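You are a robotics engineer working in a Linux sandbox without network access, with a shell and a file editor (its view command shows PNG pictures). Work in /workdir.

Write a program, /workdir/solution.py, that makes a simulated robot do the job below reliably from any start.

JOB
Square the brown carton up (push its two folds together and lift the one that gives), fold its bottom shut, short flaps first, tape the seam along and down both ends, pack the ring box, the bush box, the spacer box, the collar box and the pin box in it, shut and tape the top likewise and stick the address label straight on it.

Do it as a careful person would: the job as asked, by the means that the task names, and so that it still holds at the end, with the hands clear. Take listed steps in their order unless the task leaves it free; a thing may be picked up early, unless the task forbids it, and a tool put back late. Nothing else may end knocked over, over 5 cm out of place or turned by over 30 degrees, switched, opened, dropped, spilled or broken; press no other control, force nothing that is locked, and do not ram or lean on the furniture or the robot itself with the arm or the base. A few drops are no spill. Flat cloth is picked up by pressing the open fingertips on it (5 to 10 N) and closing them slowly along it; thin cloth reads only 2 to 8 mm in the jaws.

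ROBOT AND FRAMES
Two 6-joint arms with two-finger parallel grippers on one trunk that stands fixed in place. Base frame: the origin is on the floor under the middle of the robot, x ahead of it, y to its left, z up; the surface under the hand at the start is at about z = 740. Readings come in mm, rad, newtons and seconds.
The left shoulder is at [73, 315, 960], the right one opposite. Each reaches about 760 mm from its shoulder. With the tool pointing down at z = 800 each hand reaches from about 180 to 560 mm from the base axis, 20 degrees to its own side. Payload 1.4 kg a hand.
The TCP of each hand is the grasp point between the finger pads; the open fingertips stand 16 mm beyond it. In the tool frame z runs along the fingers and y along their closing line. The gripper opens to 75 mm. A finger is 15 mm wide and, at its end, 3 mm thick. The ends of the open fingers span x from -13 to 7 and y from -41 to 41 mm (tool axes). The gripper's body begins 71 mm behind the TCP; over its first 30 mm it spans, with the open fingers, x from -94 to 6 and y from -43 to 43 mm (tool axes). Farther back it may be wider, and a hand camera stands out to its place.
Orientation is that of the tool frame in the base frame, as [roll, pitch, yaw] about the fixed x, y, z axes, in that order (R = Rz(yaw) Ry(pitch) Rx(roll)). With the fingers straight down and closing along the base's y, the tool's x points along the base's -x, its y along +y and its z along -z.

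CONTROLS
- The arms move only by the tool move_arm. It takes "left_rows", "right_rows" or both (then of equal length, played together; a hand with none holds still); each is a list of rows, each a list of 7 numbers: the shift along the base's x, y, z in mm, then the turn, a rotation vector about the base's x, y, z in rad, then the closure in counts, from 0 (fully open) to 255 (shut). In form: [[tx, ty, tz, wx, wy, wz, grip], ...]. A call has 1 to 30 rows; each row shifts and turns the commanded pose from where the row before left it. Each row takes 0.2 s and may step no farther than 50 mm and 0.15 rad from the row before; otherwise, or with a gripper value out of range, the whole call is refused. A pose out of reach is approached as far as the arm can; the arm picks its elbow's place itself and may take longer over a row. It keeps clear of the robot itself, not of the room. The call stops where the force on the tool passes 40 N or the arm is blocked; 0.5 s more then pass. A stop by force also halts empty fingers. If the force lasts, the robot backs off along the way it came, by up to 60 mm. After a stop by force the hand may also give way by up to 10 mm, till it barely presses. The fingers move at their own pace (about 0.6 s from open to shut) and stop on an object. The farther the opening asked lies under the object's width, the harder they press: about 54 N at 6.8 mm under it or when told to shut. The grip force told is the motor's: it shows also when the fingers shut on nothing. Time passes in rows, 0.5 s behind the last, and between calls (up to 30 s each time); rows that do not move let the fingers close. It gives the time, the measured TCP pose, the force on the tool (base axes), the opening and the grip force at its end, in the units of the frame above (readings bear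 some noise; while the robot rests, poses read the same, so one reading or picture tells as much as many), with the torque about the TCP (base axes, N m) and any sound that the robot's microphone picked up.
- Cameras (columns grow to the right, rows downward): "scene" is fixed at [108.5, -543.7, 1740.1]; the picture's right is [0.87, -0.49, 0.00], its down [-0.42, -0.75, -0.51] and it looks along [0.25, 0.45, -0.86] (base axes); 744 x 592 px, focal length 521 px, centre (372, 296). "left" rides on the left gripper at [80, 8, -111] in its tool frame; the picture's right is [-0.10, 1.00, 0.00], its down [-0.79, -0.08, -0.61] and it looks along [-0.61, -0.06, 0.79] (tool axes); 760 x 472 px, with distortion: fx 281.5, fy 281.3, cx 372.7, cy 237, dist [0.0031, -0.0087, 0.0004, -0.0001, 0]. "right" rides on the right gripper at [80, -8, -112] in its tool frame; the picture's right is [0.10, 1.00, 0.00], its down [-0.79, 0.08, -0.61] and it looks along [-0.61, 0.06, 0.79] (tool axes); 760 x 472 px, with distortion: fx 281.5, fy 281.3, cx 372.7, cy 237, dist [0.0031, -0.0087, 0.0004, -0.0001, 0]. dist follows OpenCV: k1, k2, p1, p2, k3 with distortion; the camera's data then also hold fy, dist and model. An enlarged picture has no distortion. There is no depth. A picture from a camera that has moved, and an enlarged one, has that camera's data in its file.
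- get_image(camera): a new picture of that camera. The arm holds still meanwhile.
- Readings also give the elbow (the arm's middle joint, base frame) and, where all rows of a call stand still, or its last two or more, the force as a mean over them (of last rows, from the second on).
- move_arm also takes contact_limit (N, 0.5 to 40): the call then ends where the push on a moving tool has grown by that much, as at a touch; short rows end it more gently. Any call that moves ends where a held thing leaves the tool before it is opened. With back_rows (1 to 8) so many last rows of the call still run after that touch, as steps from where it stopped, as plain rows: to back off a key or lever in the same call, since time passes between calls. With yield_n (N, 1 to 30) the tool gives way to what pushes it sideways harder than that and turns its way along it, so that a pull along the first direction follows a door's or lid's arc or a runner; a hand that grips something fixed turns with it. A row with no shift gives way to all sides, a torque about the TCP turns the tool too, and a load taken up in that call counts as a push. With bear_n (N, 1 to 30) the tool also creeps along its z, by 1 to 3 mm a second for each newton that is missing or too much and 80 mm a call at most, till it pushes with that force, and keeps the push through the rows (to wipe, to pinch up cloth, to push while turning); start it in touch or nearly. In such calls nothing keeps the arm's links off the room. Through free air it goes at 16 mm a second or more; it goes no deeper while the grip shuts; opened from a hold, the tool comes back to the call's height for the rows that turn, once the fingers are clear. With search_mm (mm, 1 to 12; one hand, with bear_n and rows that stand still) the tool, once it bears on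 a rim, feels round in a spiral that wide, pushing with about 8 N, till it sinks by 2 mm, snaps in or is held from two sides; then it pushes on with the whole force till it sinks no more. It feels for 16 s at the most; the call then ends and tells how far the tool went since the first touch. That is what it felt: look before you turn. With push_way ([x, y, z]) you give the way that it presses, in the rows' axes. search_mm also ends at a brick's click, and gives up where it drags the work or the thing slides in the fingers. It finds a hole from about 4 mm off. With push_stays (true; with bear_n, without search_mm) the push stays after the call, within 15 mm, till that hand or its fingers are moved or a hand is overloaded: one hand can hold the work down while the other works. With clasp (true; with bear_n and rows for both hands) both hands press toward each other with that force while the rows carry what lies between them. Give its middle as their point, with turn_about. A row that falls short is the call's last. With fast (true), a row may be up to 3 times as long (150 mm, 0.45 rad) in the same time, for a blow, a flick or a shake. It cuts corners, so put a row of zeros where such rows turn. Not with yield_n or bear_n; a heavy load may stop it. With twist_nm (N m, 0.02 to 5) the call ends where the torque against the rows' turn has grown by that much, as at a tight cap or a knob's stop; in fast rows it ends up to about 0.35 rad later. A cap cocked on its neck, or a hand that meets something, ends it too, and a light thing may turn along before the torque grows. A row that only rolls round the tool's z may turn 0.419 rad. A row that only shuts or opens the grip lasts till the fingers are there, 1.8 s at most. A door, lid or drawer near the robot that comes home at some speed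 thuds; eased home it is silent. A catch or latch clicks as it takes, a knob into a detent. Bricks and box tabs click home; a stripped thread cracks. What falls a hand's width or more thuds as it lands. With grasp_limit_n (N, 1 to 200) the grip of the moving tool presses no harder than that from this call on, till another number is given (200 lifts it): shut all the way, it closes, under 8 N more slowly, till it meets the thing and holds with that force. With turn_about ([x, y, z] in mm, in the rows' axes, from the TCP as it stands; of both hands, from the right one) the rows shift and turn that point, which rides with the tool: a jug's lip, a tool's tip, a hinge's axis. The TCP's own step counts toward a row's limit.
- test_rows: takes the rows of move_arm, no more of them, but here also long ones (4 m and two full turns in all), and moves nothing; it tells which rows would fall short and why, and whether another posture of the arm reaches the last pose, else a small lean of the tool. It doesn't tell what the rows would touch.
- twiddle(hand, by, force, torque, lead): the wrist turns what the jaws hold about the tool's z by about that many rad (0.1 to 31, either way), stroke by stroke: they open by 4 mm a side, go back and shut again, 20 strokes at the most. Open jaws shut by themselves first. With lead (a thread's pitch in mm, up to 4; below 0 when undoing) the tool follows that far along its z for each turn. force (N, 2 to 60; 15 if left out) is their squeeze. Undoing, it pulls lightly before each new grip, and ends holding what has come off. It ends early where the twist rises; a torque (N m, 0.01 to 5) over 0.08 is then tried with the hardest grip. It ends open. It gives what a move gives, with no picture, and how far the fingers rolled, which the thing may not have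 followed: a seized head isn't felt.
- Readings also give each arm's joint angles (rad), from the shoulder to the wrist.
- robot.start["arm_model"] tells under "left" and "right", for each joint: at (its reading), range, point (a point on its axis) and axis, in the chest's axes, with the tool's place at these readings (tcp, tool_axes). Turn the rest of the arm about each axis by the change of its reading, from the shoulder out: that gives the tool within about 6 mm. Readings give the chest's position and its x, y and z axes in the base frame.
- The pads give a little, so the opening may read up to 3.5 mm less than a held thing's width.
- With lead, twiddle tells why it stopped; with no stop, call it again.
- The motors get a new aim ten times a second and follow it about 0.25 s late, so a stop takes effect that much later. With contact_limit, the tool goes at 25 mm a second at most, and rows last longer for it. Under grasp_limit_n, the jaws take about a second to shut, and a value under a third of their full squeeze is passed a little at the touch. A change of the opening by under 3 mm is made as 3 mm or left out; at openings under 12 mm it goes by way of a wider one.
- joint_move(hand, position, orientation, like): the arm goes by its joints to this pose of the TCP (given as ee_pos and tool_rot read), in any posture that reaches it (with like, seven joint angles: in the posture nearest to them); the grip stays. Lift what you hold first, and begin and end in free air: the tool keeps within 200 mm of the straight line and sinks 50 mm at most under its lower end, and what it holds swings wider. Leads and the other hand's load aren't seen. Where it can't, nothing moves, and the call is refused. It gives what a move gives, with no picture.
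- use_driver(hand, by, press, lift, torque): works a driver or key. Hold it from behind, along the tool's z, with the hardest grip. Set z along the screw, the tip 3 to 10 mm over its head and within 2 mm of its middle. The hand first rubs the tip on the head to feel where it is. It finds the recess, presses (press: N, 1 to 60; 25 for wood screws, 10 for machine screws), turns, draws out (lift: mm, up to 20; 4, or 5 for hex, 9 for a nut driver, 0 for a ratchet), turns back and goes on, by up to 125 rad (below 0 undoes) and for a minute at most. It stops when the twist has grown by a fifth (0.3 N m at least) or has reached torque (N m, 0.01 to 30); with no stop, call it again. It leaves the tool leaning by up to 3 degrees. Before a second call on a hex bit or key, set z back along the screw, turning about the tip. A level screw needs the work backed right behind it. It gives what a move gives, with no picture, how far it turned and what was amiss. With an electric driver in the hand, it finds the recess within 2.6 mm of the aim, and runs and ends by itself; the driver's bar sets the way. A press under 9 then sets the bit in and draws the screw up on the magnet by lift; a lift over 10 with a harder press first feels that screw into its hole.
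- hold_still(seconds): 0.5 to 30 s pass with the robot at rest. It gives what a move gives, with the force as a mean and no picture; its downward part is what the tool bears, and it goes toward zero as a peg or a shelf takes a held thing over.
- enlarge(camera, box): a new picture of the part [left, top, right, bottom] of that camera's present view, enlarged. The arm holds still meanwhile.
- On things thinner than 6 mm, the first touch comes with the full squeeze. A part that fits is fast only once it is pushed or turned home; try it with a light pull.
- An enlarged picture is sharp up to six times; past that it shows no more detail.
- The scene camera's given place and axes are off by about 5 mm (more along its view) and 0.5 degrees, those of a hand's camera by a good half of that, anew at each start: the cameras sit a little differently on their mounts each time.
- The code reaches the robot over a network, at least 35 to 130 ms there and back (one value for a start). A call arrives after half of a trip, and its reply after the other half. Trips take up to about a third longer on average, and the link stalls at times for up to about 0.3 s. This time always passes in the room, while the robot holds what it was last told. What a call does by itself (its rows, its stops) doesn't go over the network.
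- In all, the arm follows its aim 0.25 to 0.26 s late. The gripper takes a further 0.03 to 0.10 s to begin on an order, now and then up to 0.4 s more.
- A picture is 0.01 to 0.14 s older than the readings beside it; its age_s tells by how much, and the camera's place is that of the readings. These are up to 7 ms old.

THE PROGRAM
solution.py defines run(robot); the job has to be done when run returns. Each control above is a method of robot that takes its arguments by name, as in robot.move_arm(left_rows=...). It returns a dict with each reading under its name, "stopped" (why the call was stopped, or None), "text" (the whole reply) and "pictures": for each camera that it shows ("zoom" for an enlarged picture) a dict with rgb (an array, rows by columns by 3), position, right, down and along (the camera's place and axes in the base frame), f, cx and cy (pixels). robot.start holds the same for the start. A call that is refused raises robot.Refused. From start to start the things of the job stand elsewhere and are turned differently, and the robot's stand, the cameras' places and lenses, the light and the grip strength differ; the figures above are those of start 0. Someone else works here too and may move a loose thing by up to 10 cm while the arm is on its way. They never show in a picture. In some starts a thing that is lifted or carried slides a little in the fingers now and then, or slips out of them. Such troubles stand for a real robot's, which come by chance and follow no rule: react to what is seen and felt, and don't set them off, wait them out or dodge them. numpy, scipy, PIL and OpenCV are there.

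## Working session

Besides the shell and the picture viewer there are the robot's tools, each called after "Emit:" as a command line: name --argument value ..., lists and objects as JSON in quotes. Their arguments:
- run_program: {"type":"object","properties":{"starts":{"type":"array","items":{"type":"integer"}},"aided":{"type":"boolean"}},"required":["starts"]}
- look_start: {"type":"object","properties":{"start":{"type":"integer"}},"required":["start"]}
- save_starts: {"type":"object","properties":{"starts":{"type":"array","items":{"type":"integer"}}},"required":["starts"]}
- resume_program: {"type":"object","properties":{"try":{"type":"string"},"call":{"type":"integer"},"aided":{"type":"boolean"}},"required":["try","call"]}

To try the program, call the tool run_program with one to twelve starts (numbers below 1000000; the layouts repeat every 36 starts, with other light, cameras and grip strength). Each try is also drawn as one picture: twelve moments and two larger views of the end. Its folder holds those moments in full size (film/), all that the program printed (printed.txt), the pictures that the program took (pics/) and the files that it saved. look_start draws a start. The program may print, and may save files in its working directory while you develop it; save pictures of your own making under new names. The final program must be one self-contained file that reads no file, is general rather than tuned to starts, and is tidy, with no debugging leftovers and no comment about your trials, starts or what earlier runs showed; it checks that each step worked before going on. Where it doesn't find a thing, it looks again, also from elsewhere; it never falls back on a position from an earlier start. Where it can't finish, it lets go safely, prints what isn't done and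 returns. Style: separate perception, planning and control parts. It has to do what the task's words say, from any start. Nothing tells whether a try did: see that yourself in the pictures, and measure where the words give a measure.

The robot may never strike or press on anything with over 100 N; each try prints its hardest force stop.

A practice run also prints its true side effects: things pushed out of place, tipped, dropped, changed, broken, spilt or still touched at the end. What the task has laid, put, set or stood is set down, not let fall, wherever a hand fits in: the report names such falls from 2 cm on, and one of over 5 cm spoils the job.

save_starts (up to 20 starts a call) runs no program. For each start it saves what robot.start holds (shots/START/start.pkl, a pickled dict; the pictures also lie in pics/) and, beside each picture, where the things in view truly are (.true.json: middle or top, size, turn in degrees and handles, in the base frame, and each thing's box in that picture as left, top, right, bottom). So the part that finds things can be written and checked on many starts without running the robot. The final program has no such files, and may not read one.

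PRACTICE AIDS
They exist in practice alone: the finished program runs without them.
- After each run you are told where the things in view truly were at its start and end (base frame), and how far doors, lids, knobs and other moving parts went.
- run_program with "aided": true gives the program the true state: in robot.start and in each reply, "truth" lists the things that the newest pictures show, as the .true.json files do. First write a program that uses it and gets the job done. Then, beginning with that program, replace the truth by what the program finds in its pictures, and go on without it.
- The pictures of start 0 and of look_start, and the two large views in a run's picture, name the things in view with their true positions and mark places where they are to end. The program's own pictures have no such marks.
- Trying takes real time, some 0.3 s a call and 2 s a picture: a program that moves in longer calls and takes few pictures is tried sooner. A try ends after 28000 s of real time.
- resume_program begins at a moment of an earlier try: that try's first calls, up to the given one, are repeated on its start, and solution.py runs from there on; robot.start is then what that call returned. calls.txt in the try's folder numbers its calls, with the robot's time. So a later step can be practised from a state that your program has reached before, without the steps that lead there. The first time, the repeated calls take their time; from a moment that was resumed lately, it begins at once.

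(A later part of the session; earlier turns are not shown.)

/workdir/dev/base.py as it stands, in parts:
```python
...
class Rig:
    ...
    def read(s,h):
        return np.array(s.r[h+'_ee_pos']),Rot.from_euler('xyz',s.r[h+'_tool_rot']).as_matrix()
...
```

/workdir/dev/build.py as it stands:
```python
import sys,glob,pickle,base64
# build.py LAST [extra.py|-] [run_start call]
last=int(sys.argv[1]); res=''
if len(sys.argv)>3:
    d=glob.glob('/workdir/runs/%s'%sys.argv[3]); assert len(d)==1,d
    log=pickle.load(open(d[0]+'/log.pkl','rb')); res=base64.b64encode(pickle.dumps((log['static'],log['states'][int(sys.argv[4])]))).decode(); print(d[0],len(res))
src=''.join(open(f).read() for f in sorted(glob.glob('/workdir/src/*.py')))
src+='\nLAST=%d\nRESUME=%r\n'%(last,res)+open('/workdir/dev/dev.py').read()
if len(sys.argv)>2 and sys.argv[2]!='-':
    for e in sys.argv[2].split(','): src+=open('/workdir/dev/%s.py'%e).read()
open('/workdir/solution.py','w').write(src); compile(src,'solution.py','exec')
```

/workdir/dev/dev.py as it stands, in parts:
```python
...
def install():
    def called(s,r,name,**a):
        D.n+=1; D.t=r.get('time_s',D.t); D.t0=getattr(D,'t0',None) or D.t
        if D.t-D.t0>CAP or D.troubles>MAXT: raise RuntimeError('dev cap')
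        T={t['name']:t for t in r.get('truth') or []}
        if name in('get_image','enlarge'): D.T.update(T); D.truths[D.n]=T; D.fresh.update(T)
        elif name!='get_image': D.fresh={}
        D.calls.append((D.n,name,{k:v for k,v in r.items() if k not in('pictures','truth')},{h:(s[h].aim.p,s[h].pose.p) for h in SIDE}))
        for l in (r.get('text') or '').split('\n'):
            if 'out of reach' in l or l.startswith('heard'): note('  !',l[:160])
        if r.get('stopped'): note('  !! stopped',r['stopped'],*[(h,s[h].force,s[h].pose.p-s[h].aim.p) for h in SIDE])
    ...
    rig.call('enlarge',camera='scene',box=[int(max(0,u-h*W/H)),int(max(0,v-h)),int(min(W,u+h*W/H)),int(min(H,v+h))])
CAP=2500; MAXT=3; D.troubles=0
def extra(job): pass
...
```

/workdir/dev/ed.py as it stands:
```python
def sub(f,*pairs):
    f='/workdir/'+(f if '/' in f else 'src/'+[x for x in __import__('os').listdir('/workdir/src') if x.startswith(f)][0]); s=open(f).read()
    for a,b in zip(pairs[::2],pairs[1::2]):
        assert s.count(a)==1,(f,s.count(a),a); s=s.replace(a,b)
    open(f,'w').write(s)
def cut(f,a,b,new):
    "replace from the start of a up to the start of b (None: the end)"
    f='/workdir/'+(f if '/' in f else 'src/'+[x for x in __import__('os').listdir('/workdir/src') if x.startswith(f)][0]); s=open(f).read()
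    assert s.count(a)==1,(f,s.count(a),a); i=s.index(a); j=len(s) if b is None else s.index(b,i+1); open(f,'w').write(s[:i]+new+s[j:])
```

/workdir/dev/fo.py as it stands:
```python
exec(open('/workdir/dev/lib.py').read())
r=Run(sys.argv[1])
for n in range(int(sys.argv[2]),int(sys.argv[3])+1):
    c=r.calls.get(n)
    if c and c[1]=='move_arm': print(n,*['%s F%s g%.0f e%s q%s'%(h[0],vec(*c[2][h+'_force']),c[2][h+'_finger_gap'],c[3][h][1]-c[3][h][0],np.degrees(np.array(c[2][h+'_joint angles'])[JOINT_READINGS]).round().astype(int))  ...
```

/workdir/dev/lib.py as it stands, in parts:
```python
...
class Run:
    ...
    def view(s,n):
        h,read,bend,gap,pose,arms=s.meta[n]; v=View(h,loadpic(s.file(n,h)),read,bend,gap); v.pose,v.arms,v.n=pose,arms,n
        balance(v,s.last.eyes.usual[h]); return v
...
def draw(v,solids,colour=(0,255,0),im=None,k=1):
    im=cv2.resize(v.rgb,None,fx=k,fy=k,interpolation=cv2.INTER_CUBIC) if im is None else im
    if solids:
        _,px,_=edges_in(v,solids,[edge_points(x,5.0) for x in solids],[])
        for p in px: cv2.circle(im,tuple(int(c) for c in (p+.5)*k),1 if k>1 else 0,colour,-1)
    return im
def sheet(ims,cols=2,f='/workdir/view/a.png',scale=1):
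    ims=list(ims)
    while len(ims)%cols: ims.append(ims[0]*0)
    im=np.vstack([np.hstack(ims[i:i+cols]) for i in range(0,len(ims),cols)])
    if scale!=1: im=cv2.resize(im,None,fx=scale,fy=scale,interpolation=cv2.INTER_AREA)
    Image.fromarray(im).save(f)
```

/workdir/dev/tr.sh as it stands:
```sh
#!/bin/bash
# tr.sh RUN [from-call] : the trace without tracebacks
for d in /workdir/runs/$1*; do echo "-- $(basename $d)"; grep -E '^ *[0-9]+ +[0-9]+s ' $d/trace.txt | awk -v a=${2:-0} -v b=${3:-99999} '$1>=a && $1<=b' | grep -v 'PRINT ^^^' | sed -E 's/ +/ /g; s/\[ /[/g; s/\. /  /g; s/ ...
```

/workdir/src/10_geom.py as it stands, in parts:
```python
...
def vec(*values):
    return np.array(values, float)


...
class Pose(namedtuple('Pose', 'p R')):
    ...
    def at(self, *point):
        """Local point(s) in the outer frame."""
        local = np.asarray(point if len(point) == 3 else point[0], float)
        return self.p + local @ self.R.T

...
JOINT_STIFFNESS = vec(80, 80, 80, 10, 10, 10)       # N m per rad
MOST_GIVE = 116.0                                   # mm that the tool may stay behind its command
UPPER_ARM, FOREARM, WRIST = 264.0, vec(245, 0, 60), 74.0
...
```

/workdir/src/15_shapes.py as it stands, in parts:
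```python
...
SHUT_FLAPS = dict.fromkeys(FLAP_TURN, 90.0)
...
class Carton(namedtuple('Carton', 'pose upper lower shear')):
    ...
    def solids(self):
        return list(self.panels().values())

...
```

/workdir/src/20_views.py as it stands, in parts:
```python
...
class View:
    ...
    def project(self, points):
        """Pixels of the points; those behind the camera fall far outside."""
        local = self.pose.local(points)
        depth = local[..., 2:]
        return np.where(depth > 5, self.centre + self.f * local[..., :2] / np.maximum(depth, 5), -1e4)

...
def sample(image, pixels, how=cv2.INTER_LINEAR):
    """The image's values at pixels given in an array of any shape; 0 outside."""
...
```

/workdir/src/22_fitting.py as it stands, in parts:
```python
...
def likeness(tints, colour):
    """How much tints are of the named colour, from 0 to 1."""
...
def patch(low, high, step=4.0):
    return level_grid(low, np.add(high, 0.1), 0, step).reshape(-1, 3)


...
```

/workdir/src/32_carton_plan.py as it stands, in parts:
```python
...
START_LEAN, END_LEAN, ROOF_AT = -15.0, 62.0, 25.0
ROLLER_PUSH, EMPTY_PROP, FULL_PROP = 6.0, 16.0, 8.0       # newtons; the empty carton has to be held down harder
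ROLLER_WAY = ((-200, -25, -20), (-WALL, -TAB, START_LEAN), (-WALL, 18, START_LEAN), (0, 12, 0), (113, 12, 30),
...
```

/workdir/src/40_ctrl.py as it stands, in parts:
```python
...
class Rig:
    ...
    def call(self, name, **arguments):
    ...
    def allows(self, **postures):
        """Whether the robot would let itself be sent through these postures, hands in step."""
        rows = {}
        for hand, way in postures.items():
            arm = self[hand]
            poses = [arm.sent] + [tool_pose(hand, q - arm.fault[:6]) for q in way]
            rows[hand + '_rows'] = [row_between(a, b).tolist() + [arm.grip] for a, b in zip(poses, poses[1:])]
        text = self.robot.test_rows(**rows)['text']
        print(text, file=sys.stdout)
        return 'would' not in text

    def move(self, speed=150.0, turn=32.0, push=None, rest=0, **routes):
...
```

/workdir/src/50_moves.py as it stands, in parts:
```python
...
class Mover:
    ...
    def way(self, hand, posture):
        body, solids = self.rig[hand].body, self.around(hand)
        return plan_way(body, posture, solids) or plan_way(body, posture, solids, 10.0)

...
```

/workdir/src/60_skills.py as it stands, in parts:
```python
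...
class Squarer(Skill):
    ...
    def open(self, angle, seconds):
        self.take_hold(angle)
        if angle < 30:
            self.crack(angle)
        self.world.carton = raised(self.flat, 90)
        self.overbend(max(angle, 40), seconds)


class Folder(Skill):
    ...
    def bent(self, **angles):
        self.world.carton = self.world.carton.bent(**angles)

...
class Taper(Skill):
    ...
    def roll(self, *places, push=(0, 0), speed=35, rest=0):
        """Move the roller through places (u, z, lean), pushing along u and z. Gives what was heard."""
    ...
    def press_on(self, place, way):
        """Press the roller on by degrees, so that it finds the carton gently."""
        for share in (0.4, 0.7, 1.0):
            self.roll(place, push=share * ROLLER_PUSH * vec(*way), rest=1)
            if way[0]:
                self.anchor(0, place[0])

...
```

```bash
cd /workdir; dev/tr.sh 074; python3 dev/fo.py 074 295 304
```

```text
-- 074_start1
 253 0s == 4 tape the bottom
 258 448s red tape gun [408.1 -425.4 769 ] -89 err [3.6 3.8 0 ] 1.9 tilt 0
 258 448s > pick right lean 0 gap 50 [408.1 -425.4 769 ]/-89 4.0 [425.4 -525 769 ]
 265 463s gap 21.8
 265 463s > hold_flaps
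 274 481s > first_end
 275 483s roll (-160, -54.0, -15.0) [-159.2 1.8 -60.5]
 278 487s roll (-134.7, -54.0, -15.0) [2.4 0 ] [-133.7 0.2 -54.5]
 279 489s roll (-134.7, -54.0, -15.0) [4.2 0 ] [-133.9 -2.2 -56.5]
 280 490s roll (-134.7, -54.0, -15.0) [6 0.] [-132.7 -2.2 -56.8]
 281 492s ! heard: rip
 281 492s roll (-134.7, -10, -15.0) (6.0, 0) [-122.9 4.9 -18.9]
 282 494s roll (-98, 20, -15.0) [-99.1 0.6 16.1]
 282 494s > along_seam
 283 496s ! heard: rip
 283 496s roll (-100, 12, -12) [0 -2.4] [-98.8 -0.2 8.8]
 284 497s roll (-100, 12, -12) [0 -4.2] [-98.7 -0.3 8.8]
 285 498s roll (-100, 12, -12) [0 -6.] [-99.9 -0 8.1]
 286 501s ! heard: rip
 286 501s roll (-50, 12, -10) (0.5, -6.0) [-53.8 0.2 7.9]
 289 515s ! heard: rip, rip, rip, rip
 290 516s roll (113, 12, 30) (0.5, -6.0) [115.9 0.8 8.7]
 290 516s > second_end
 291 521s roll (146, -14, 62.0) [147.4 -0.4 -17.9]
 296 537s roll (138, -14, 62.0) [139.5 -1.2 -15.3]
 297 538s roll (134.7, -14, 62.0) [-2.4 0 ] [133 0.6 -15.6]
 298 539s roll (134.7, -14, 62.0) [-4.2 0 ] [133.1 1.2 -16.5]
 299 540s ! heard: rip
 299 540s roll (134.7, -14, 62.0) [-6 0.] [128.5 2.9 -16.2]
 300 542s ! heard: rip
 300 542s roll (134.7, -54.0, 62.0) (-6.0, 0) [129.3 2.4 -54 ]
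 301 544s !! stopped stopped in row 3 (left hand): the arm was blocked (hand on something outside); the commanded pose is now the measured one ('left', array([-0.6, -0.1, 2.1]), array([2.7, -4.6, 10.8
 301 544s PRINT tape the bottom: stopped in row 3 (left hand): the arm was blocked (hand on something outside); the commanded pose is now the measured one
 301 544s > recover
295 l F[-8.1  7.  -3.8] g10 e[-2.  -1.4  1.7] q[ 39  34  72  36  61 -79] r F[ 0.9 -0.4 -8.2] g22 e[-0.5  1.   1.2] q[ 80   5 140 -58 122 -61]
296 l F[-1.5  0.8 18.5] g10 e[-6.3  4.8  5.7] q[ 39  34  77  34  63 -80] r F[-0.1  7.3 -5.6] g22 e[-1.3  1.8 -2.2] q[ 78   4 141 -58 120 -61]
297 l F[-3.   2.7 17.7] g10 e[-6.   4.8  5.5] q[ 39  34  77  34  62 -80] r F[-1.3  9.9 -5.7] g22 e[ 1.5 -0.6 -1.7] q[ 77   3 141 -58 120 -61]
298 l F[-3.2  1.9 16.7] g10 e[-5.7  3.9  4.7] q[ 39  34  77  33  61 -80] r F[-1.5  9.6 -4.3] g22 e[ 1.5 -0.8 -2.4] q[ 77   3 142 -58 120 -61]
299 l F[-1.   0.9 15.2] g10 e[-1.9 -0.   4.7] q[ 39  34  77  32  61 -80] r F[-2.9 10.2 -6.5] g22 e[ 4.1 -2.8 -4. ] q[ 76   3 142 -58 120 -62]
300 l F[-1.5  1.1 14.3] g10 e[ 0.5 -2.3  4.9] q[ 39  34  77  31  61 -80] r F[-5.3  4.5  2.2] g22 e[ 3.1 -1.9 -2.5] q[ 76  11 146 -69 119 -62]
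301 l F[-0.6 -0.1  2.1] g10 e[ 2.7 -4.6 10.8] q[ 39  34  77  30  61 -80] r F[ 0.6 -0.1 -0.1] g22 e[ 1.7 -3.  -9.6] q[ 77  12 145 -68 121 -59]
```

```bash
cd /workdir; cat > /tmp/e.py <<'E'
exec(open('/workdir/dev/ed.py').read())
sub('10',"MOST_GIVE = 116.0","MOST_GIVE = 108.0")
sub('32',"ROLLER_PUSH, EMPTY_PROP, FULL_PROP = 6.0,","ROLLER_PUSH, EMPTY_PROP, FULL_PROP = 7.0,")
sub('40',"""        text = self.robot.test_rows(**rows)['text']
        print(text, file=sys.stdout)
        return 'would' not in text
""","""        return 'every row is in reach' in self.call('test_rows', **rows)['text']
""")
sub('60',"""        for share in (0.4, 0.7, 1.0):
            self.roll(place, push=share * ROLLER_PUSH * vec(*way), rest=1)
            if way[0]:
""","""        for share in (0.35, 0.65, 1.0):
            self.roll(place, push=share * ROLLER_PUSH * vec(*way), rest=1)
            if way[0] and share < 1:
""")
E
python3 /tmp/e.py; sed -i "s/    def called(s,r,name,\*\*a):/    def called(s,r,name,**a):\n        if name=='test_rows': D.n+=TESTN; note('  test',r['text'][:200]); return/; s/^CAP=2500/TESTN=1; CAP=2500/" dev/dev.py; grep -n "test_rows" runs/074_start1/calls.txt; tail -3 runs/074_start1/calls.txt | cut -c1-150
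```

```text
296:296 534.9 s test_rows
301 542.4 s move_arm
302 544.1 s move_arm
303 546.3 s move_arm
```

```bash
cd /workdir; python3 dev/build.py 14 m0 074_start1 258
```

```text
/workdir/runs/074_start1 105284
```

Emit:
resume_program --try "074_start1" --call 258 --aided true

```text
start 1: the program ran to its end; ended at 587 s after 64 calls; force stops 0; side effects: none; picture: runs/075_start1/film.png
truly, at the start (base frame, mm): brown carton middle [441.0, 65.0, 742.0], turned -90.0 degrees; ring box middle [463.0, 315.0, 760.0], turned 2.0 degrees; brown carton inside top [397.0, 65.0, 828.0], turned -90.0 degrees; bush box middle [372.0, 427.0, 757.0], turned 162.0 degrees; spacer box middle [546.0, 300.0, 755.0], turned 70.0 degrees; collar box middle [467.0, 410.0, 756.0], turned 5.0 degrees; pin box middle [531.0, -488.0, 754.0], turned 36.0 degrees; address label middle [664.0, 286.0, 815.0], turned -88.0 degrees; brown carton back bottom flap middle [347.0, -105.0, 752.0], turned to 0.0 degrees (shut 90.0, open 0.0); brown carton front bottom flap middle [347.0, 65.0, 742.0], turned to 0.0 degrees (shut 90.0, open 0.0); brown carton right bottom flap middle [350.0, -140.0, 745.0], turned to -0.0 degrees (shut 90.0, open 0.0); brown carton left bottom flap middle [352.0, 100.0, 749.0], turned to 0.0 degrees (shut 90.0, open 0.0); brown carton back wall middle [440.0, -105.0, 752.0], turned to 178.0 degrees (shut 90.0, open 0.0); brown carton left wall middle [441.0, 100.0, 749.0], turned to 2.0 degrees (shut 90.0, open 0.0); brown carton back top flap middle [534.0, -106.0, 752.0], turned to 0.0 degrees (shut 90.0, open 0.0); brown carton front top flap middle [535.0, 64.0, 742.0], turned to 0.0 degrees (shut 90.0, open 0.0)
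truly, at the end (base frame, mm): brown carton middle [420.0, -161.0, 876.0], turned -43.0 degrees; ring box middle [376.0, 533.0, 760.0], turned 1.0 degrees; brown carton inside top [479.0, -98.0, 921.0], turned -43.0 degrees; bush box middle [372.0, 427.0, 757.0], turned 162.0 degrees; spacer box middle [546.0, 300.0, 755.0], turned 70.0 degrees; collar box middle [467.0, 410.0, 756.0], turned 5.0 degrees; pin box middle [531.0, -488.0, 754.0], turned 36.0 degrees; address label middle [664.0, 286.0, 815.0], turned -88.0 degrees; brown carton front bottom flap middle [450.0, -130.0, 927.0], turned to 90.3 degrees (shut 90.0, open 0.0); brown carton left bottom flap middle [421.0, -42.0, 919.0], turned to 95.6 degrees (shut 90.0, open 0.0); brown carton right bottom flap middle [535.0, -151.0, 921.0], turned to 93.5 degrees (shut 90.0, open 0.0); brown carton back bottom flap middle [507.0, -63.0, 927.0], turned to 90.5 degrees (shut 90.0, open 0.0); brown carton left wall middle [389.0, -14.0, 876.0], turned to 91.0 degrees (shut 90.0, open 0.0); brown carton right wall middle [568.0, -179.0, 876.0], turned to 91.0 degrees (shut 90.0, open 0.0); brown carton front top flap middle [421.0, -161.0, 783.0], turned to 0.6 degrees (shut 90.0, open 0.0); brown carton back wall middle [536.0, -32.0, 876.0], turned to 89.0 degrees (shut 90.0, open 0.0)
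truly, parts that move: brown carton back bottom flap turns from 90 (shut) to 0 (open) degrees: 0 at the start, 0 to 90.5 on the way, 90.5 at the end; brown carton front bottom flap turns from 90 (shut) to 0 (open) degrees: 0 at the start, 0 to 90.4 on the way, 90.3 at the end; brown carton right bottom flap turns from 90 (shut) to 0 (open) degrees: -0 at the start, -0 to 93.5 on the way, 93.5 at the end; brown carton left bottom flap turns from 90 (shut) to 0 (open) degrees: 0 at the start, 0 to 95.6 on the way, 95.6 at the end; brown carton back wall turns from 90 (shut) to 0 (open) degrees: 178 at the start, 88.9 to 178 on the way, 89 at the end; brown carton left wall turns from 90 (shut) to 0 (open) degrees: 2 at the start, 2 to 91.1 on the way, 91 at the end; brown carton back top flap turns from 90 (shut) to 0 (open) degrees: 0 at the start, 0 to 0 on the way, 0 at the end; brown carton front top flap turns from 90 (shut) to 0 (open) degrees: 0 at the start, 0 to 0.6 on the way, 0.6 at the end
tape the bottom: the tape does not hold the flaps
^^^^^^^^^^^^^^^^^^^^^^^^^^^^^^^^^^^^
                      for hand, path in paths.items()})
                      ^^^^^^^^^^^^^^^^^^^^^^^^^^^^^^^^^
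  File "solution.py", line 3121, in send
    if not D.film: return _send(s,commands,**o)
                          ~~~~~^^^^^^^^^^^^^^^^
  File "solution.py", line 1948, in send
    self.call('move_arm', **{hand + '_rows': part[first:first + CALL_ROWS] for hand, part in rows.items()},
    ~~~~~~~~~^^^^^^^^^^^^^^^^^^^^^^^^^^^^^^^^^^^^^^^^^^^^^^^^^^^^^^^^^^^^^^^^^^^^^^^^^^^^^^^^^^^^^^^^^^^^^^
              **options)
              ^^^^^^^^^^
  File "solution.py", line 3020, in g
    if after: after(s,r,*a,**k)
              ~~~~~^^^^^^^^^^^^
  File "solution.py", line 3032, in called
    if D.t-D.t0>CAP or D.troubles>MAXT: raise RuntimeError('dev cap')
                                        ^^^^^^^^^^^^^^^^^^^^^^^^^^^^^
RuntimeError: dev cap
```

```bash
cd /workdir; dev/tr.sh 075 274; cat > dev/fv.py <<'E'
exec(open('/workdir/dev/lib.py').read())
# fv.py RUN fit-index : the views of a carton fit with the fit drawn in
r=Run(sys.argv[1]); ns,g,l,h,c,fit=r.fits[int(sys.argv[2])]
sheet([draw(r.view(n),c.solids()) for n in ns],2,scale=float(sys.argv[3]) if len(sys.argv)>3 else 0.85); print(ns,c.place,c.upper,c.lower,fit)
E
python3 dev/fv.py 075 -1
```

```text
-- 075_start1
 279 492s > first_end
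 280 494s roll (-160, -54.0, -15.0) [-158.5 0.3 -59.4]
 283 498s roll (-134.7, -54.0, -15.0) [2.4 0 ] [-134.4 1.5 -57.2]
 284 499s roll (-134.7, -54.0, -15.0) [4.5 0 ] [-134.4 0.2 -56.5]
 285 500s roll (-134.7, -54.0, -15.0) [7 0.] [-105.7 -0.5 -55.4]
 286 503s roll (-134.7, -10, -15.0) (7.0, 0) [-102.4 5.1 -16.7]
 287 506s roll (-98, 20, -15.0) [-100.9 -1.2 18.1]
 287 506s > along_seam
 288 507s ! heard: rip
 288 507s roll (-100, 12, -12) [0 -2.4] [-98.7 0.4 9.3]
 289 508s roll (-100, 12, -12) [0 -4.5] [-99.9 0.8 9.1]
 290 509s roll (-100, 12, -12) [0 -7.] [-99.1 0.2 9 ]
 291 512s ! heard: rip
 291 512s roll (-50, 12, -10) (0.5, -7.0) [-55.2 -1.1 8.5]
 294 525s ! heard: rip, rip, rip, rip
 295 527s ! heard: rip
 295 527s roll (113, 12, 30) (0.5, -7.0) [114.3 0.7 8.7]
 295 527s > second_end
 296 532s roll (146, -14, 62.0) [146.5 -1.4 -16.4]
 300 544s test every row is in reach
 301 546s roll (138, -14, 62.0) [138.4 -0.7 -14.9]
 302 547s roll (134.7, -14, 62.0) [-2.4 0 ] [133.3 -0.1 -15.6]
 303 548s roll (134.7, -14, 62.0) [-4.5 0 ] [129.7 0.8 -14.8]
 304 549s ! heard: rip
 304 549s roll (134.7, -14, 62.0) [-7 0.] [127.9 2.4 -15.3]
 305 551s ! heard: rip
 305 551s roll (134.7, -54.0, 62.0) (-7.0, 0) [126.7 6.1 -57.3]
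 306 552s roll (140.7, -54.0, 62.0) [136.5 5.2 -56.7]
 309 564s ! heard: snap
 309 564s roll (200, 60, 45) [202.2 -2.3 58.6]
 309 564s > put right lean 0 gap 50 [410 -420 769.]/-90
 321 584s carton [463.1 -99.7 45.9] z 878 up 1.00 shear 1.2 l=87 r=91 n=79 f=90 fit 0.94 moved [-19.9 21.3 -0.7] err [1.1 2.9 2 ] | bb=90 fb=90 lb=96 rb=94 ft=1 lt=1 bw=89 lw=91 rw=91 1.0s
 321 584s PRINT tape the bottom: the tape does not hold the flaps
 321 584s > recover
[320, 321] [463.1 -99.7  45.9] {'far': np.float64(90.29150541215641), 'left': np.float64(86.83396066135082), 'near': np.float64(78.75893342610675), 'right': np.float64(90.73184577829339)} {'far': 0.0, 'left': 0.0, 'near': 0.0, 'right': 0.0} 0.9382428338382661
```

View /workdir/view/a.png

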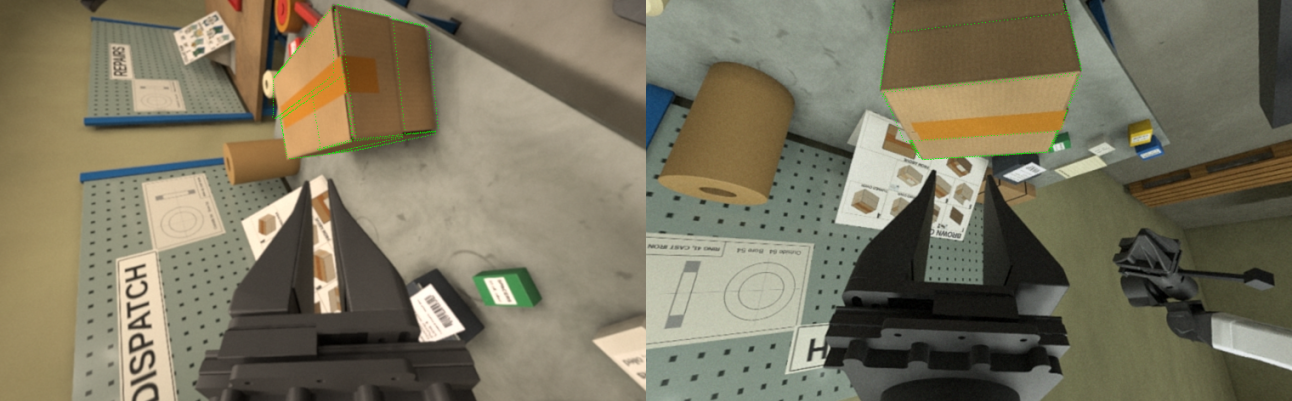

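```bash
cd /workdir; cat src/24_things.py; sed -n 1,62p src/26_carton.py; grep -n "^def \|^class " src/20_views.py src/22_fitting.py; cat src/28_world.py
```

```text
# =============================================================================
# Perception: the things on the table
# =============================================================================

BOXES = {'ring box': ('blue', (72, 54, 40)), 'bush box': ('yellow', (70, 48, 34)), 'spacer box': ('green', (66, 46, 30)),
         'collar box': ('white', (64, 50, 32)), 'pin box': ('red', (70, 40, 28))}
BENCH = (vec(190, -660), vec(760, 660))        # where things are looked for


def found(views, pattern, build, yaws, region, hiders=(), least=0.6):
    """The place (x, y, yaw) of a thing that shows as a pattern of colours and has the edges of build(place)."""
    best = (0, None)
    for score, start in best_matches(views, pattern, *region, yaws):
        if score > max(least, best[0] - 1) and clearance(build(start)[0].pose.p[None], hiders) > 4:
            place = fit_edges(views, build, start, (10, 10, 10), hiders)
            support, count = edge_support(views, build(place), hiders)
            best = max(best, ((score + support) * (support > 0.4 and count > 12), place), key=lambda option: option[0])
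    return best[1]


def find_flat(views, region=BENCH):
    """The carton as it lies flat."""
    middle = vec(0, -85, 0)
    pattern = [(TABLE + 10, 'card', 1.0, patch((-132, -200), (132, 200), 8)), (TABLE + 10, 'card', -1.0, frame_around(137, 205))]

    def frame(place):
        return flat_pose(*place) @ Pose(-middle, np.eye(3))

    place = found(views, pattern, lambda place: flat_solids(frame(place)), np.arange(-60, 61, 2.0), region)
    return None if place is None else find_carton(views, [raised(frame(place), FLAT)], {'shear': 0.5})[0]


def box_on_table(place, size):
    return Block(flat_pose(*place, TABLE + size[2] / 2), vec(*size) / 2)


def box_ends(half):
    """Points on the coloured ends of a box's top."""
    x, y, z = half
    end = patch((0.58 * x, 3 - y), (x - 3, y - 3), 3)
    return np.vstack([end, -end]) + z * UP


def find_box(views, name, region=BENCH, hiders=()):
    """The box as a block whose x is its longer level side."""
    colour, size = BOXES[name]
    x, y, top = size[0] / 2, size[1] / 2, TABLE + size[2]
    pattern = [(top, colour, 0.8, box_ends((x, y, 0))), (top, colour, -0.5, frame_around(x, y)),
               (top, 'white', 0.35, patch((-0.4 * x, 6 - y), (0.4 * x, y - 6), 3))]
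    place = found(views, pattern, lambda place: [box_on_table(place, size)], np.arange(0, 180, 7.5), region, hiders, 0.5)
    return None if place is None else box_on_table(place, size)


def find_gun(views, region=BENCH, yaws=np.arange(-180, 180, 4.0)):
    """The frame of the tape gun as it lies on its side."""
    top, hub = TABLE + GUN_HEIGHT + 26, vec(*GUN_ROLL[:2], 0)
    pattern = [(top, 'red', 0.4, ring(hub, 24, 24)), (top, 'tape', 0.3, ring(hub, 45, 36)),
               (top - 10, 'red', 0.4, patch((-54, -4), (54, 4)))]

    def build(place):
        gun = flat_pose(*place, TABLE + GUN_HEIGHT)
        return gun_solids(gun)[:2] + [drum(gun, GUN_ROLL, 36, 27)]

    place = found(views, pattern, build, yaws, region)
    return None if place is None else flat_pose(*place, TABLE + GUN_HEIGHT)


def find_label(views, region=BENCH):
    """The frame of the label on its feeder, x away from its free end."""
    sides = patch((-25, 44), (75, 54))
    pattern = [(LABEL_HEIGHT, 'white', 0.8, patch((-52, -34), (52, 34))),
               (LABEL_HEIGHT, 'dark', 0.5, np.vstack([sides, sides * (1, -1, 1), patch((63, -50), (80, 50))]))]
    place = found(views, pattern, lambda place: [Block(flat_pose(*place, LABEL_HEIGHT), LABEL_HALF)],
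                  np.arange(-90, 90, 4.0), region)
    return None if place is None else flat_pose(*place, LABEL_HEIGHT)


def table_edge(views, hiders, middle, way, length, reach):
    """The line (a point, and its yaw) near middle and about along way where the table's colour ends most clearly."""
    across = np.cross(UP, way)
    steps, offsets = np.arange(-length / 2, length / 2, 8.0), np.arange(-reach - 50, reach + 51, 2.0)
    points = middle + steps[:, None, None] * way + offsets[:, None] * across
    total, count = 0, 1.0
    for view in views:
        pixels = view.project(points)
        shown = view.shows(pixels) & ~hidden(view.pose.p, points, view.arms + hiders)
        tints, both = sample(view.tints, pixels) * (2, 2, 1), (shown[:, 4:] & shown[:, :-4])[..., None]
        total, count = total + both * np.clip(tints[:, 4:] - tints[:, :-4], -0.15, 0.15), count + both
    change, rows = total / count, np.arange(len(steps))[:, None]
    columns = np.flatnonzero(np.abs(offsets[2:-2]) <= reach)
    options = []
    for turn in np.arange(-4, 4.1, 0.2):
        line = change[rows, columns + np.rint(steps * sin(turn) / 2).astype(int)[:, None]]
        parts = sum(np.linalg.norm(part.sum(axis=0), axis=-1) ** 0.5 for part in np.array_split(line, 6))
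        options.append((parts.max(), offsets[2:-2][columns[parts.argmax()]], turn))
    _, offset, turn = max(options)
    return middle + offset * across, turn


def find_table(views, known):
    """The table's top as a thin block."""
    hiders = [solid._replace(half=solid.half + 8) for solid in known + STAND if isinstance(solid, Block)]
    front, yaw = table_edge(views, hiders, vec(240, 0, TABLE), vec(0, 1, 0), 1040, 140)
    frame = Pose(front, rot_z(yaw))
    left, right = (frame.local(table_edge(views, hiders, frame.at(190, y, 0), frame.R[:, 0], 340, 120)[0])[1]
                   for y in (600, -600))
    return block(frame, (0, right, -30), (900, left, 0))


def on_table(table, points):
    """How far within the table's edges the points lie."""
    return (table.half - np.abs(table.pose.local(points)))[..., :2].min(axis=-1)


def find_relief(views, sights, table, known):
    """Whatever else stands on the table: as high as no bare table and no feature is seen through it."""
    corner, cell = vec(100, -760, TABLE), 8.0
    grid = level_grid(corner, (940, 760), TABLE, cell)
    suspect = (colour_at(views, grid, 'table') < 0.25) & (on_table(table, grid) > 12)
    for solid in known:
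        suspect &= solid.distance(grid + (0, 0, solid.pose.p[2] - TABLE)) > 24
    standing = ndimage.binary_opening(suspect, np.ones((3, 3)))
    heights, (parts, count) = np.zeros(standing.shape), ndimage.label(standing)
    areas = np.bincount(parts[standing], minlength=count + 1)
    standing &= areas[parts] > 25
    bare = [cv2.erode(np.uint8(likeness(view.tints, 'table') * (view.tints[..., 2] < 0.12) > 0.7) & view.usable, np.ones((7, 7)))
            for view in views]
    for level in (12, 24, 40, 56, 72, 88, 104, 128, 160, 200, 250, 320):
        heights[standing] = level
        points = grid[standing] + level * UP
        standing[standing] = sum(sample(mask, view.project(points), cv2.INTER_NEAREST) * ~hidden(view.pose.p, points, view.arms)
                                 for view, mask in zip(views, bare)) < 2
        standing &= ((np.bincount(parts[standing], minlength=count + 1) > 0.6 * areas) | (areas > 400))[parts]
    eyes, points = sights
    line = (points + np.linspace(0.01, 0.6, 70)[:, None, None] * (eyes - points) - corner).reshape(-1, 3)
    index = np.rint(line[:, :2] / cell).astype(int)
    inside = ((index >= 0) & (index < heights.shape)).all(axis=1)
    ceiling = np.full(heights.shape, np.inf)
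    np.minimum.at(ceiling, tuple(index[inside].T), line[inside, 2])
    heights = np.minimum(heights, np.maximum(ndimage.grey_closing(ndimage.minimum_filter(ceiling, 3), 6) + cell, 12))
    return Relief(corner, cell, ndimage.grey_dilation(ndimage.grey_opening(heights, 3), footprint=ndimage.generate_binary_structure(2, 1)))


# =============================================================================
# Perception: the opened carton
# =============================================================================

SHRINK = 4
FLAP_ANGLES = {**dict.fromkeys(ENDS, np.arange(-80, 125, 8)), **dict.fromkeys(SIDES, np.arange(-12, 96, 6))}


def outline(view, solids):
    """Where the solids are in a view made smaller by SHRINK."""
    mask = np.zeros((view.rgb.shape[0] // SHRINK, view.rgb.shape[1] // SHRINK), np.uint8)
    for solid in solids:
        local = view.pose.local(solid.corners)
        if local[:, 2].max() > 20:
            pixels = (view.centre + 0.5 + view.f * local[:, :2] / np.maximum(local[:, 2:], 20)) / SHRINK - 0.5
            cv2.fillConvexPoly(mask, cv2.convexHull(np.int32(8 * pixels)), 1, shift=3)
    return mask


def card_map(view):
    """Above 0 where the view shows card or tape, below 0 where it shows something else."""
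    card = (np.maximum(likeness(view.tints, 'card'), likeness(view.tints, 'tape')) - 0.5) * view.usable
    blocked = cv2.dilate(outline(view, view.arms), np.ones((3, 3)))
    return cv2.resize(card, blocked.shape[::-1], interpolation=cv2.INTER_AREA) * (1 - blocked)


def climb(worth, start, steps):
    """The values near start at which worth is highest."""
    values, best = start, worth(start)
    for scale in (1, 1, 0.5, 0.5, 0.25):
        for step in np.diag(scale * steps)[steps > 0]:
            for way in (step, -step):
                before = best
                while (trial := worth(values + way)) > best:
                    values, best = values + way, trial
                if best > before:
                    break
    return values


def aligned(view, solids, hiders):
    """The view with its camera moved by the little that puts the solids on its edges."""
    def moved(values):
        turn = rot_x(values[3]) @ rot_y(values[4]) @ rot_z(values[5])
        return Pose(view.pose.p + values[:3] - turn @ view.pose.p, turn)

    def build(values):
        return [solid._replace(pose=moved(values) @ solid.pose) for solid in solids]

    out = copy(view)
    out.pose = moved(fit_edges([view], build, np.zeros(6), (2.5, 2.5, 2.5, 0.5, 0.5, 0.5), hiders, (5, 3, 2), 16.0)).inverse() @ view.pose
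    return out


def find_carton(views, guesses, loose, hiders=()):
    """The carton that the views show, near one of the guesses, and how well it fits, from 0 to 1.

    Loose tells by how many degrees the shear and the upper flaps may be off; the others are about as guessed."""
    maps = [card_map(view) for view in views]

src/20_views.py:10:class View:
src/20_views.py:53:def sample(image, pixels, how=cv2.INTER_LINEAR):
src/20_views.py:62:def features(view):
src/20_views.py:73:def matches(first, second):
src/20_views.py:89:def track_features(views):
src/20_views.py:105:class Bundle:
src/20_views.py:159:def camera_pose(view, fault, play=0.0):
src/20_views.py:165:def calibrate(views):
src/22_fitting.py:11:def ramp(values, low, high):
src/22_fitting.py:15:def raw_tints(view):
src/22_fitting.py:21:def table_samples(view):
src/22_fitting.py:29:def table_tint(views):
src/22_fitting.py:33:def balance(view, usual):
src/22_fitting.py:43:def likeness(tints, colour):
src/22_fitting.py:57:def hidden(eye, points, solids):
src/22_fitting.py:71:def colour_at(views, points, colour, hiders=(), unseen=0.0):
src/22_fitting.py:84:def level_grid(low, high, z, step):
src/22_fitting.py:89:def patch(low, high, step=4.0):
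src/22_fitting.py:93:def frame_around(half_x, half_y):
src/22_fitting.py:99:def best_matches(views, pattern, low, high, yaws, count=5, step=3.0):
src/22_fitting.py:120:def edge_points(solid, step):
src/22_fitting.py:129:def block_edge_points(half, step):
src/22_fitting.py:140:def edges_in(view, solids, samples, hiders):
src/22_fitting.py:158:def edge_strengths(view, pixels, across, offsets):
src/22_fitting.py:167:def edge_support(views, solids, hiders=(), step=8.0, give=1.0):
src/22_fitting.py:177:def fit_edges(views, build, start, leeway, hiders=(), reaches=(8, 6, 4, 3, 2, 2), step=8.0):


class World:
    """What is known of the things on the table. A thing in a hand or in the carton is not listed."""

    def __init__(self):
        self.clutter = [block(ORIGIN, (170, -900, 700), (1000, 900, 880)), block(ORIGIN, (630, -700, 700), (1000, 700, 1030))]
        self.table = self.label = self.gun = self.carton = None
        self.boxes = {}

    def things(self):
        things = {name: [box] for name, box in self.boxes.items()}
        for name, thing, shape in (('feeder', self.label, feeder_solids), ('gun', self.gun, gun_solids),
                                   ('carton', self.carton, Carton.solids)):
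            if thing:
                things[name] = shape(thing)
        return things

    def remove(self, name):
        if name == 'gun':
            self.gun = None
        else:
            del self.boxes[name]

    def solids(self, *left_out):
        return STAND + self.clutter + [solid for name, solids in self.things().items() if name not in left_out for solid in solids]

    def fixtures(self):
        """What is never to be moved."""
        return self.solids('gun', 'carton', *BOXES)
```

```bash
cd /workdir; sed -n 8,84p src/22_fitting.py; sed -n 62,84p src/26_carton.py; cat > /tmp/a.py <<'E'
exec(open('/workdir/dev/lib.py').read())
r=Run('075'); ns,g,l,h,c,fit=r.fits[-1]; c=c.bent(**SHUT_FLAPS); s=c.seam
for n in ns:
    v=r.view(n)
    for name,P in (('seam',patch((-100,-8),(100,8),8)),('top',patch((-100,45),(100,70),8)),('ltab',np.array([(122.7,w,-z) for w in(-8,0,8) for z in range(12,37,4)])),('lwall',np.array([(122.7,w,-z) for w in(-55,-45,45,55) for z in range(12,37,4)]))):
        px=v.project(s.at(P)); t=sample(v.tints,px); print(n,name,np.median(t,0).round(2).tolist(),likeness(t,'tape').mean().round(2),likeness(t,'card').mean().round(2))
E
python3 /tmp/a.py
```

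```text
        'red': (-4, 22, 0.45, 3), 'blue': (142, 28, 0.35, 3), 'green': (-157, 28, 0.35, 3)}     # hue, give, saturations


def ramp(values, low, high):
    return np.clip((values - low) / (high - low), 0, 1)


def raw_tints(view):
    """Red to green, blue to green and brightness of each pixel, as logarithms."""
    red, green, blue = cv2.split(np.log(cv2.GaussianBlur(view.rgb, (0, 0), 0.8).astype(np.float32) + 6))
    return cv2.merge([red - green, blue - green, green])


def table_samples(view):
    """The tints of pixels that may show bare table."""
    pixels = np.mgrid[4:view.rgb.shape[1]:6, 4:view.rgb.shape[0]:6].reshape(2, -1).T
    places, tints = view.on_level(pixels, TABLE), sample(raw_tints(view), pixels)
    return tints[view.shows(pixels) & (np.abs(places[:, 0] - 450) < 200) & (np.abs(places[:, 1]) < 560)
                 & (np.hypot(tints[:, 0], tints[:, 1] + 0.08) < 0.25)]


def table_tint(views):
    return np.median(np.vstack([table_samples(view) for view in views]), axis=0)


def balance(view, usual):
    """Measure the view's tints from the table's, which is about the usual one."""
    samples, grey = table_samples(view), usual
    for width in (1.5, 1.0, 0.8, 0.8):
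        weights = np.exp(-0.5 * (((samples - grey) / (width * vec(0.07, 0.08, 0.2))) ** 2).sum(axis=1))
        grey = (weights @ samples + 10 * usual) / (weights.sum() + 10)
    view.tints = raw_tints(view) - grey.astype(np.float32)
    view.shades = cv2.GaussianBlur(view.rgb.astype(np.float32), (0, 0), 0.6) / np.float32(math.exp(grey[2]))


def likeness(tints, colour):
    """How much tints are of the named colour, from 0 to 1."""
    saturation, light = np.hypot(tints[..., 0], tints[..., 1]), tints[..., 2]
    if colour == 'white':
        return ramp(saturation, 0.22, 0.12) * ramp(light, 0.08, 0.25)
    if colour == 'dark':
        return ramp(saturation, 0.4, 0.25) * ramp(light, -0.25, -0.45)
    if colour == 'table':
        return ramp(saturation, 0.13, 0.08) * ramp(np.abs(light + 0.08), 0.38, 0.28)
    hue, give, least, most = HUES[colour]
    off = np.abs(wrap(np.degrees(np.arctan2(tints[..., 1], tints[..., 0])) - hue))
    return ramp(off, 1.4 * give, 0.7 * give) * ramp(saturation, 0.7 * least, 1.2 * least) * ramp(saturation, 1.2 * most, 0.85 * most)


def hidden(eye, points, solids):
    """Which of the points the solids hide from the eye."""
    out = np.zeros(points.shape[:-1], bool)
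    short = 1 - 2.5 / np.linalg.norm(points - eye, axis=-1)
    for solid in (solid for solid in solids if not isinstance(solid, Relief)):
        half = solid.half if isinstance(solid, Block) else vec(0.85 * solid.radius, 0.85 * solid.radius, solid.half)
        half, start = half - np.minimum(0.6, half / 2), solid.pose.local(eye)
        way = solid.pose.local(points) - start
        way[np.abs(way) < 1e-9] = 1e-9
        a, b = (-half - start) / way, (half - start) / way
        out |= np.maximum(np.minimum(a, b).max(axis=-1), 0) < np.minimum(np.maximum(a, b).min(axis=-1), short)
    return out


def colour_at(views, points, colour, hiders=(), unseen=0.0):
    """The mean likeness to a colour of each point, over the views that show it."""
    total, weight = np.full(points.shape[:-1], 0.02 * unseen), np.full(points.shape[:-1], 0.02)
    for view in views:
        pixels, sight = view.project(points), view.pose.p - points
        distance = np.linalg.norm(sight, axis=-1)
        good = view.shows(pixels) * ramp(sight[..., 2] / distance, 0.2, 0.8) * np.minimum(400 / distance, 1.3)
        good *= ~hidden(view.pose.p, points, hiders + view.arms) if hiders else 1
        total += good * likeness(sample(view.tints, pixels), colour)
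        weight += good
    return total / weight


def level_grid(low, high, z, step):

    def overlap(carton):
        solids = carton.solids()
        return sum(float((card * outline(view, solids)).sum()) for view, card in zip(views, maps))

    guess = max(guesses, key=overlap)
    start = np.r_[guess.place, guess.shear, [guess.upper[name] for name in FLAP_TURN], 0, 0, 0]
    leeway = np.r_[25, 25, 8, [loose.get(name, 1.5) for name in ('shear', *FLAP_TURN)], 1.5, 0.5, 0.5]

    def build(values):
        carton = guess._replace(shear=max(values[3], FLAT - 90)).moved(values[:3]).bent(**dict(zip(FLAP_TURN, values[4:8])))
        return carton.at(Pose(carton.pose.p + values[8] * UP, rot_x(values[9]) @ rot_y(values[10]) @ carton.pose.R))

    def refined(views, values):
        return fit_edges(views, lambda values: build(values).solids(), values, leeway, hiders, (6, 4, 3, 2), 12.0)

    def scanned(views, values):
        """The same values with each loose flap at the angle that the views bear out best."""
        def evidence(trial):
            carton = build(trial)
            support, count = edge_support(views, carton.solids(), (), 16.0, 2.0)
            return (support - 0.55) * count + 0.05 * overlap(carton) - 0.05 * np.abs(trial - start)[4:8].sum()

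320 seam [0.4000000059604645, -0.8399999737739563, -0.029999999329447746] 1.0 0.01
320 top [0.20000000298023224, -0.25, 0.09000000357627869] 0.0 1.0
320 ltab [0.4399999976158142, -0.8700000047683716, -0.7599999904632568] 1.0 0.0
320 lwall [0.23000000417232513, -0.28999999165534973, -0.5400000214576721] 0.0 1.0
321 seam [0.4000000059604645, -0.8600000143051147, -0.03999999910593033] 1.0 0.01
321 top [0.20000000298023224, -0.23999999463558197, 0.12999999523162842] 0.0 1.0
321 ltab [0.20999999344348907, -0.25999999046325684, 0.07000000029802322] 0.4 0.64
321 lwall [0.1899999976158142, -0.23000000417232513, 0.029999999329447746] 0.32 0.71
```

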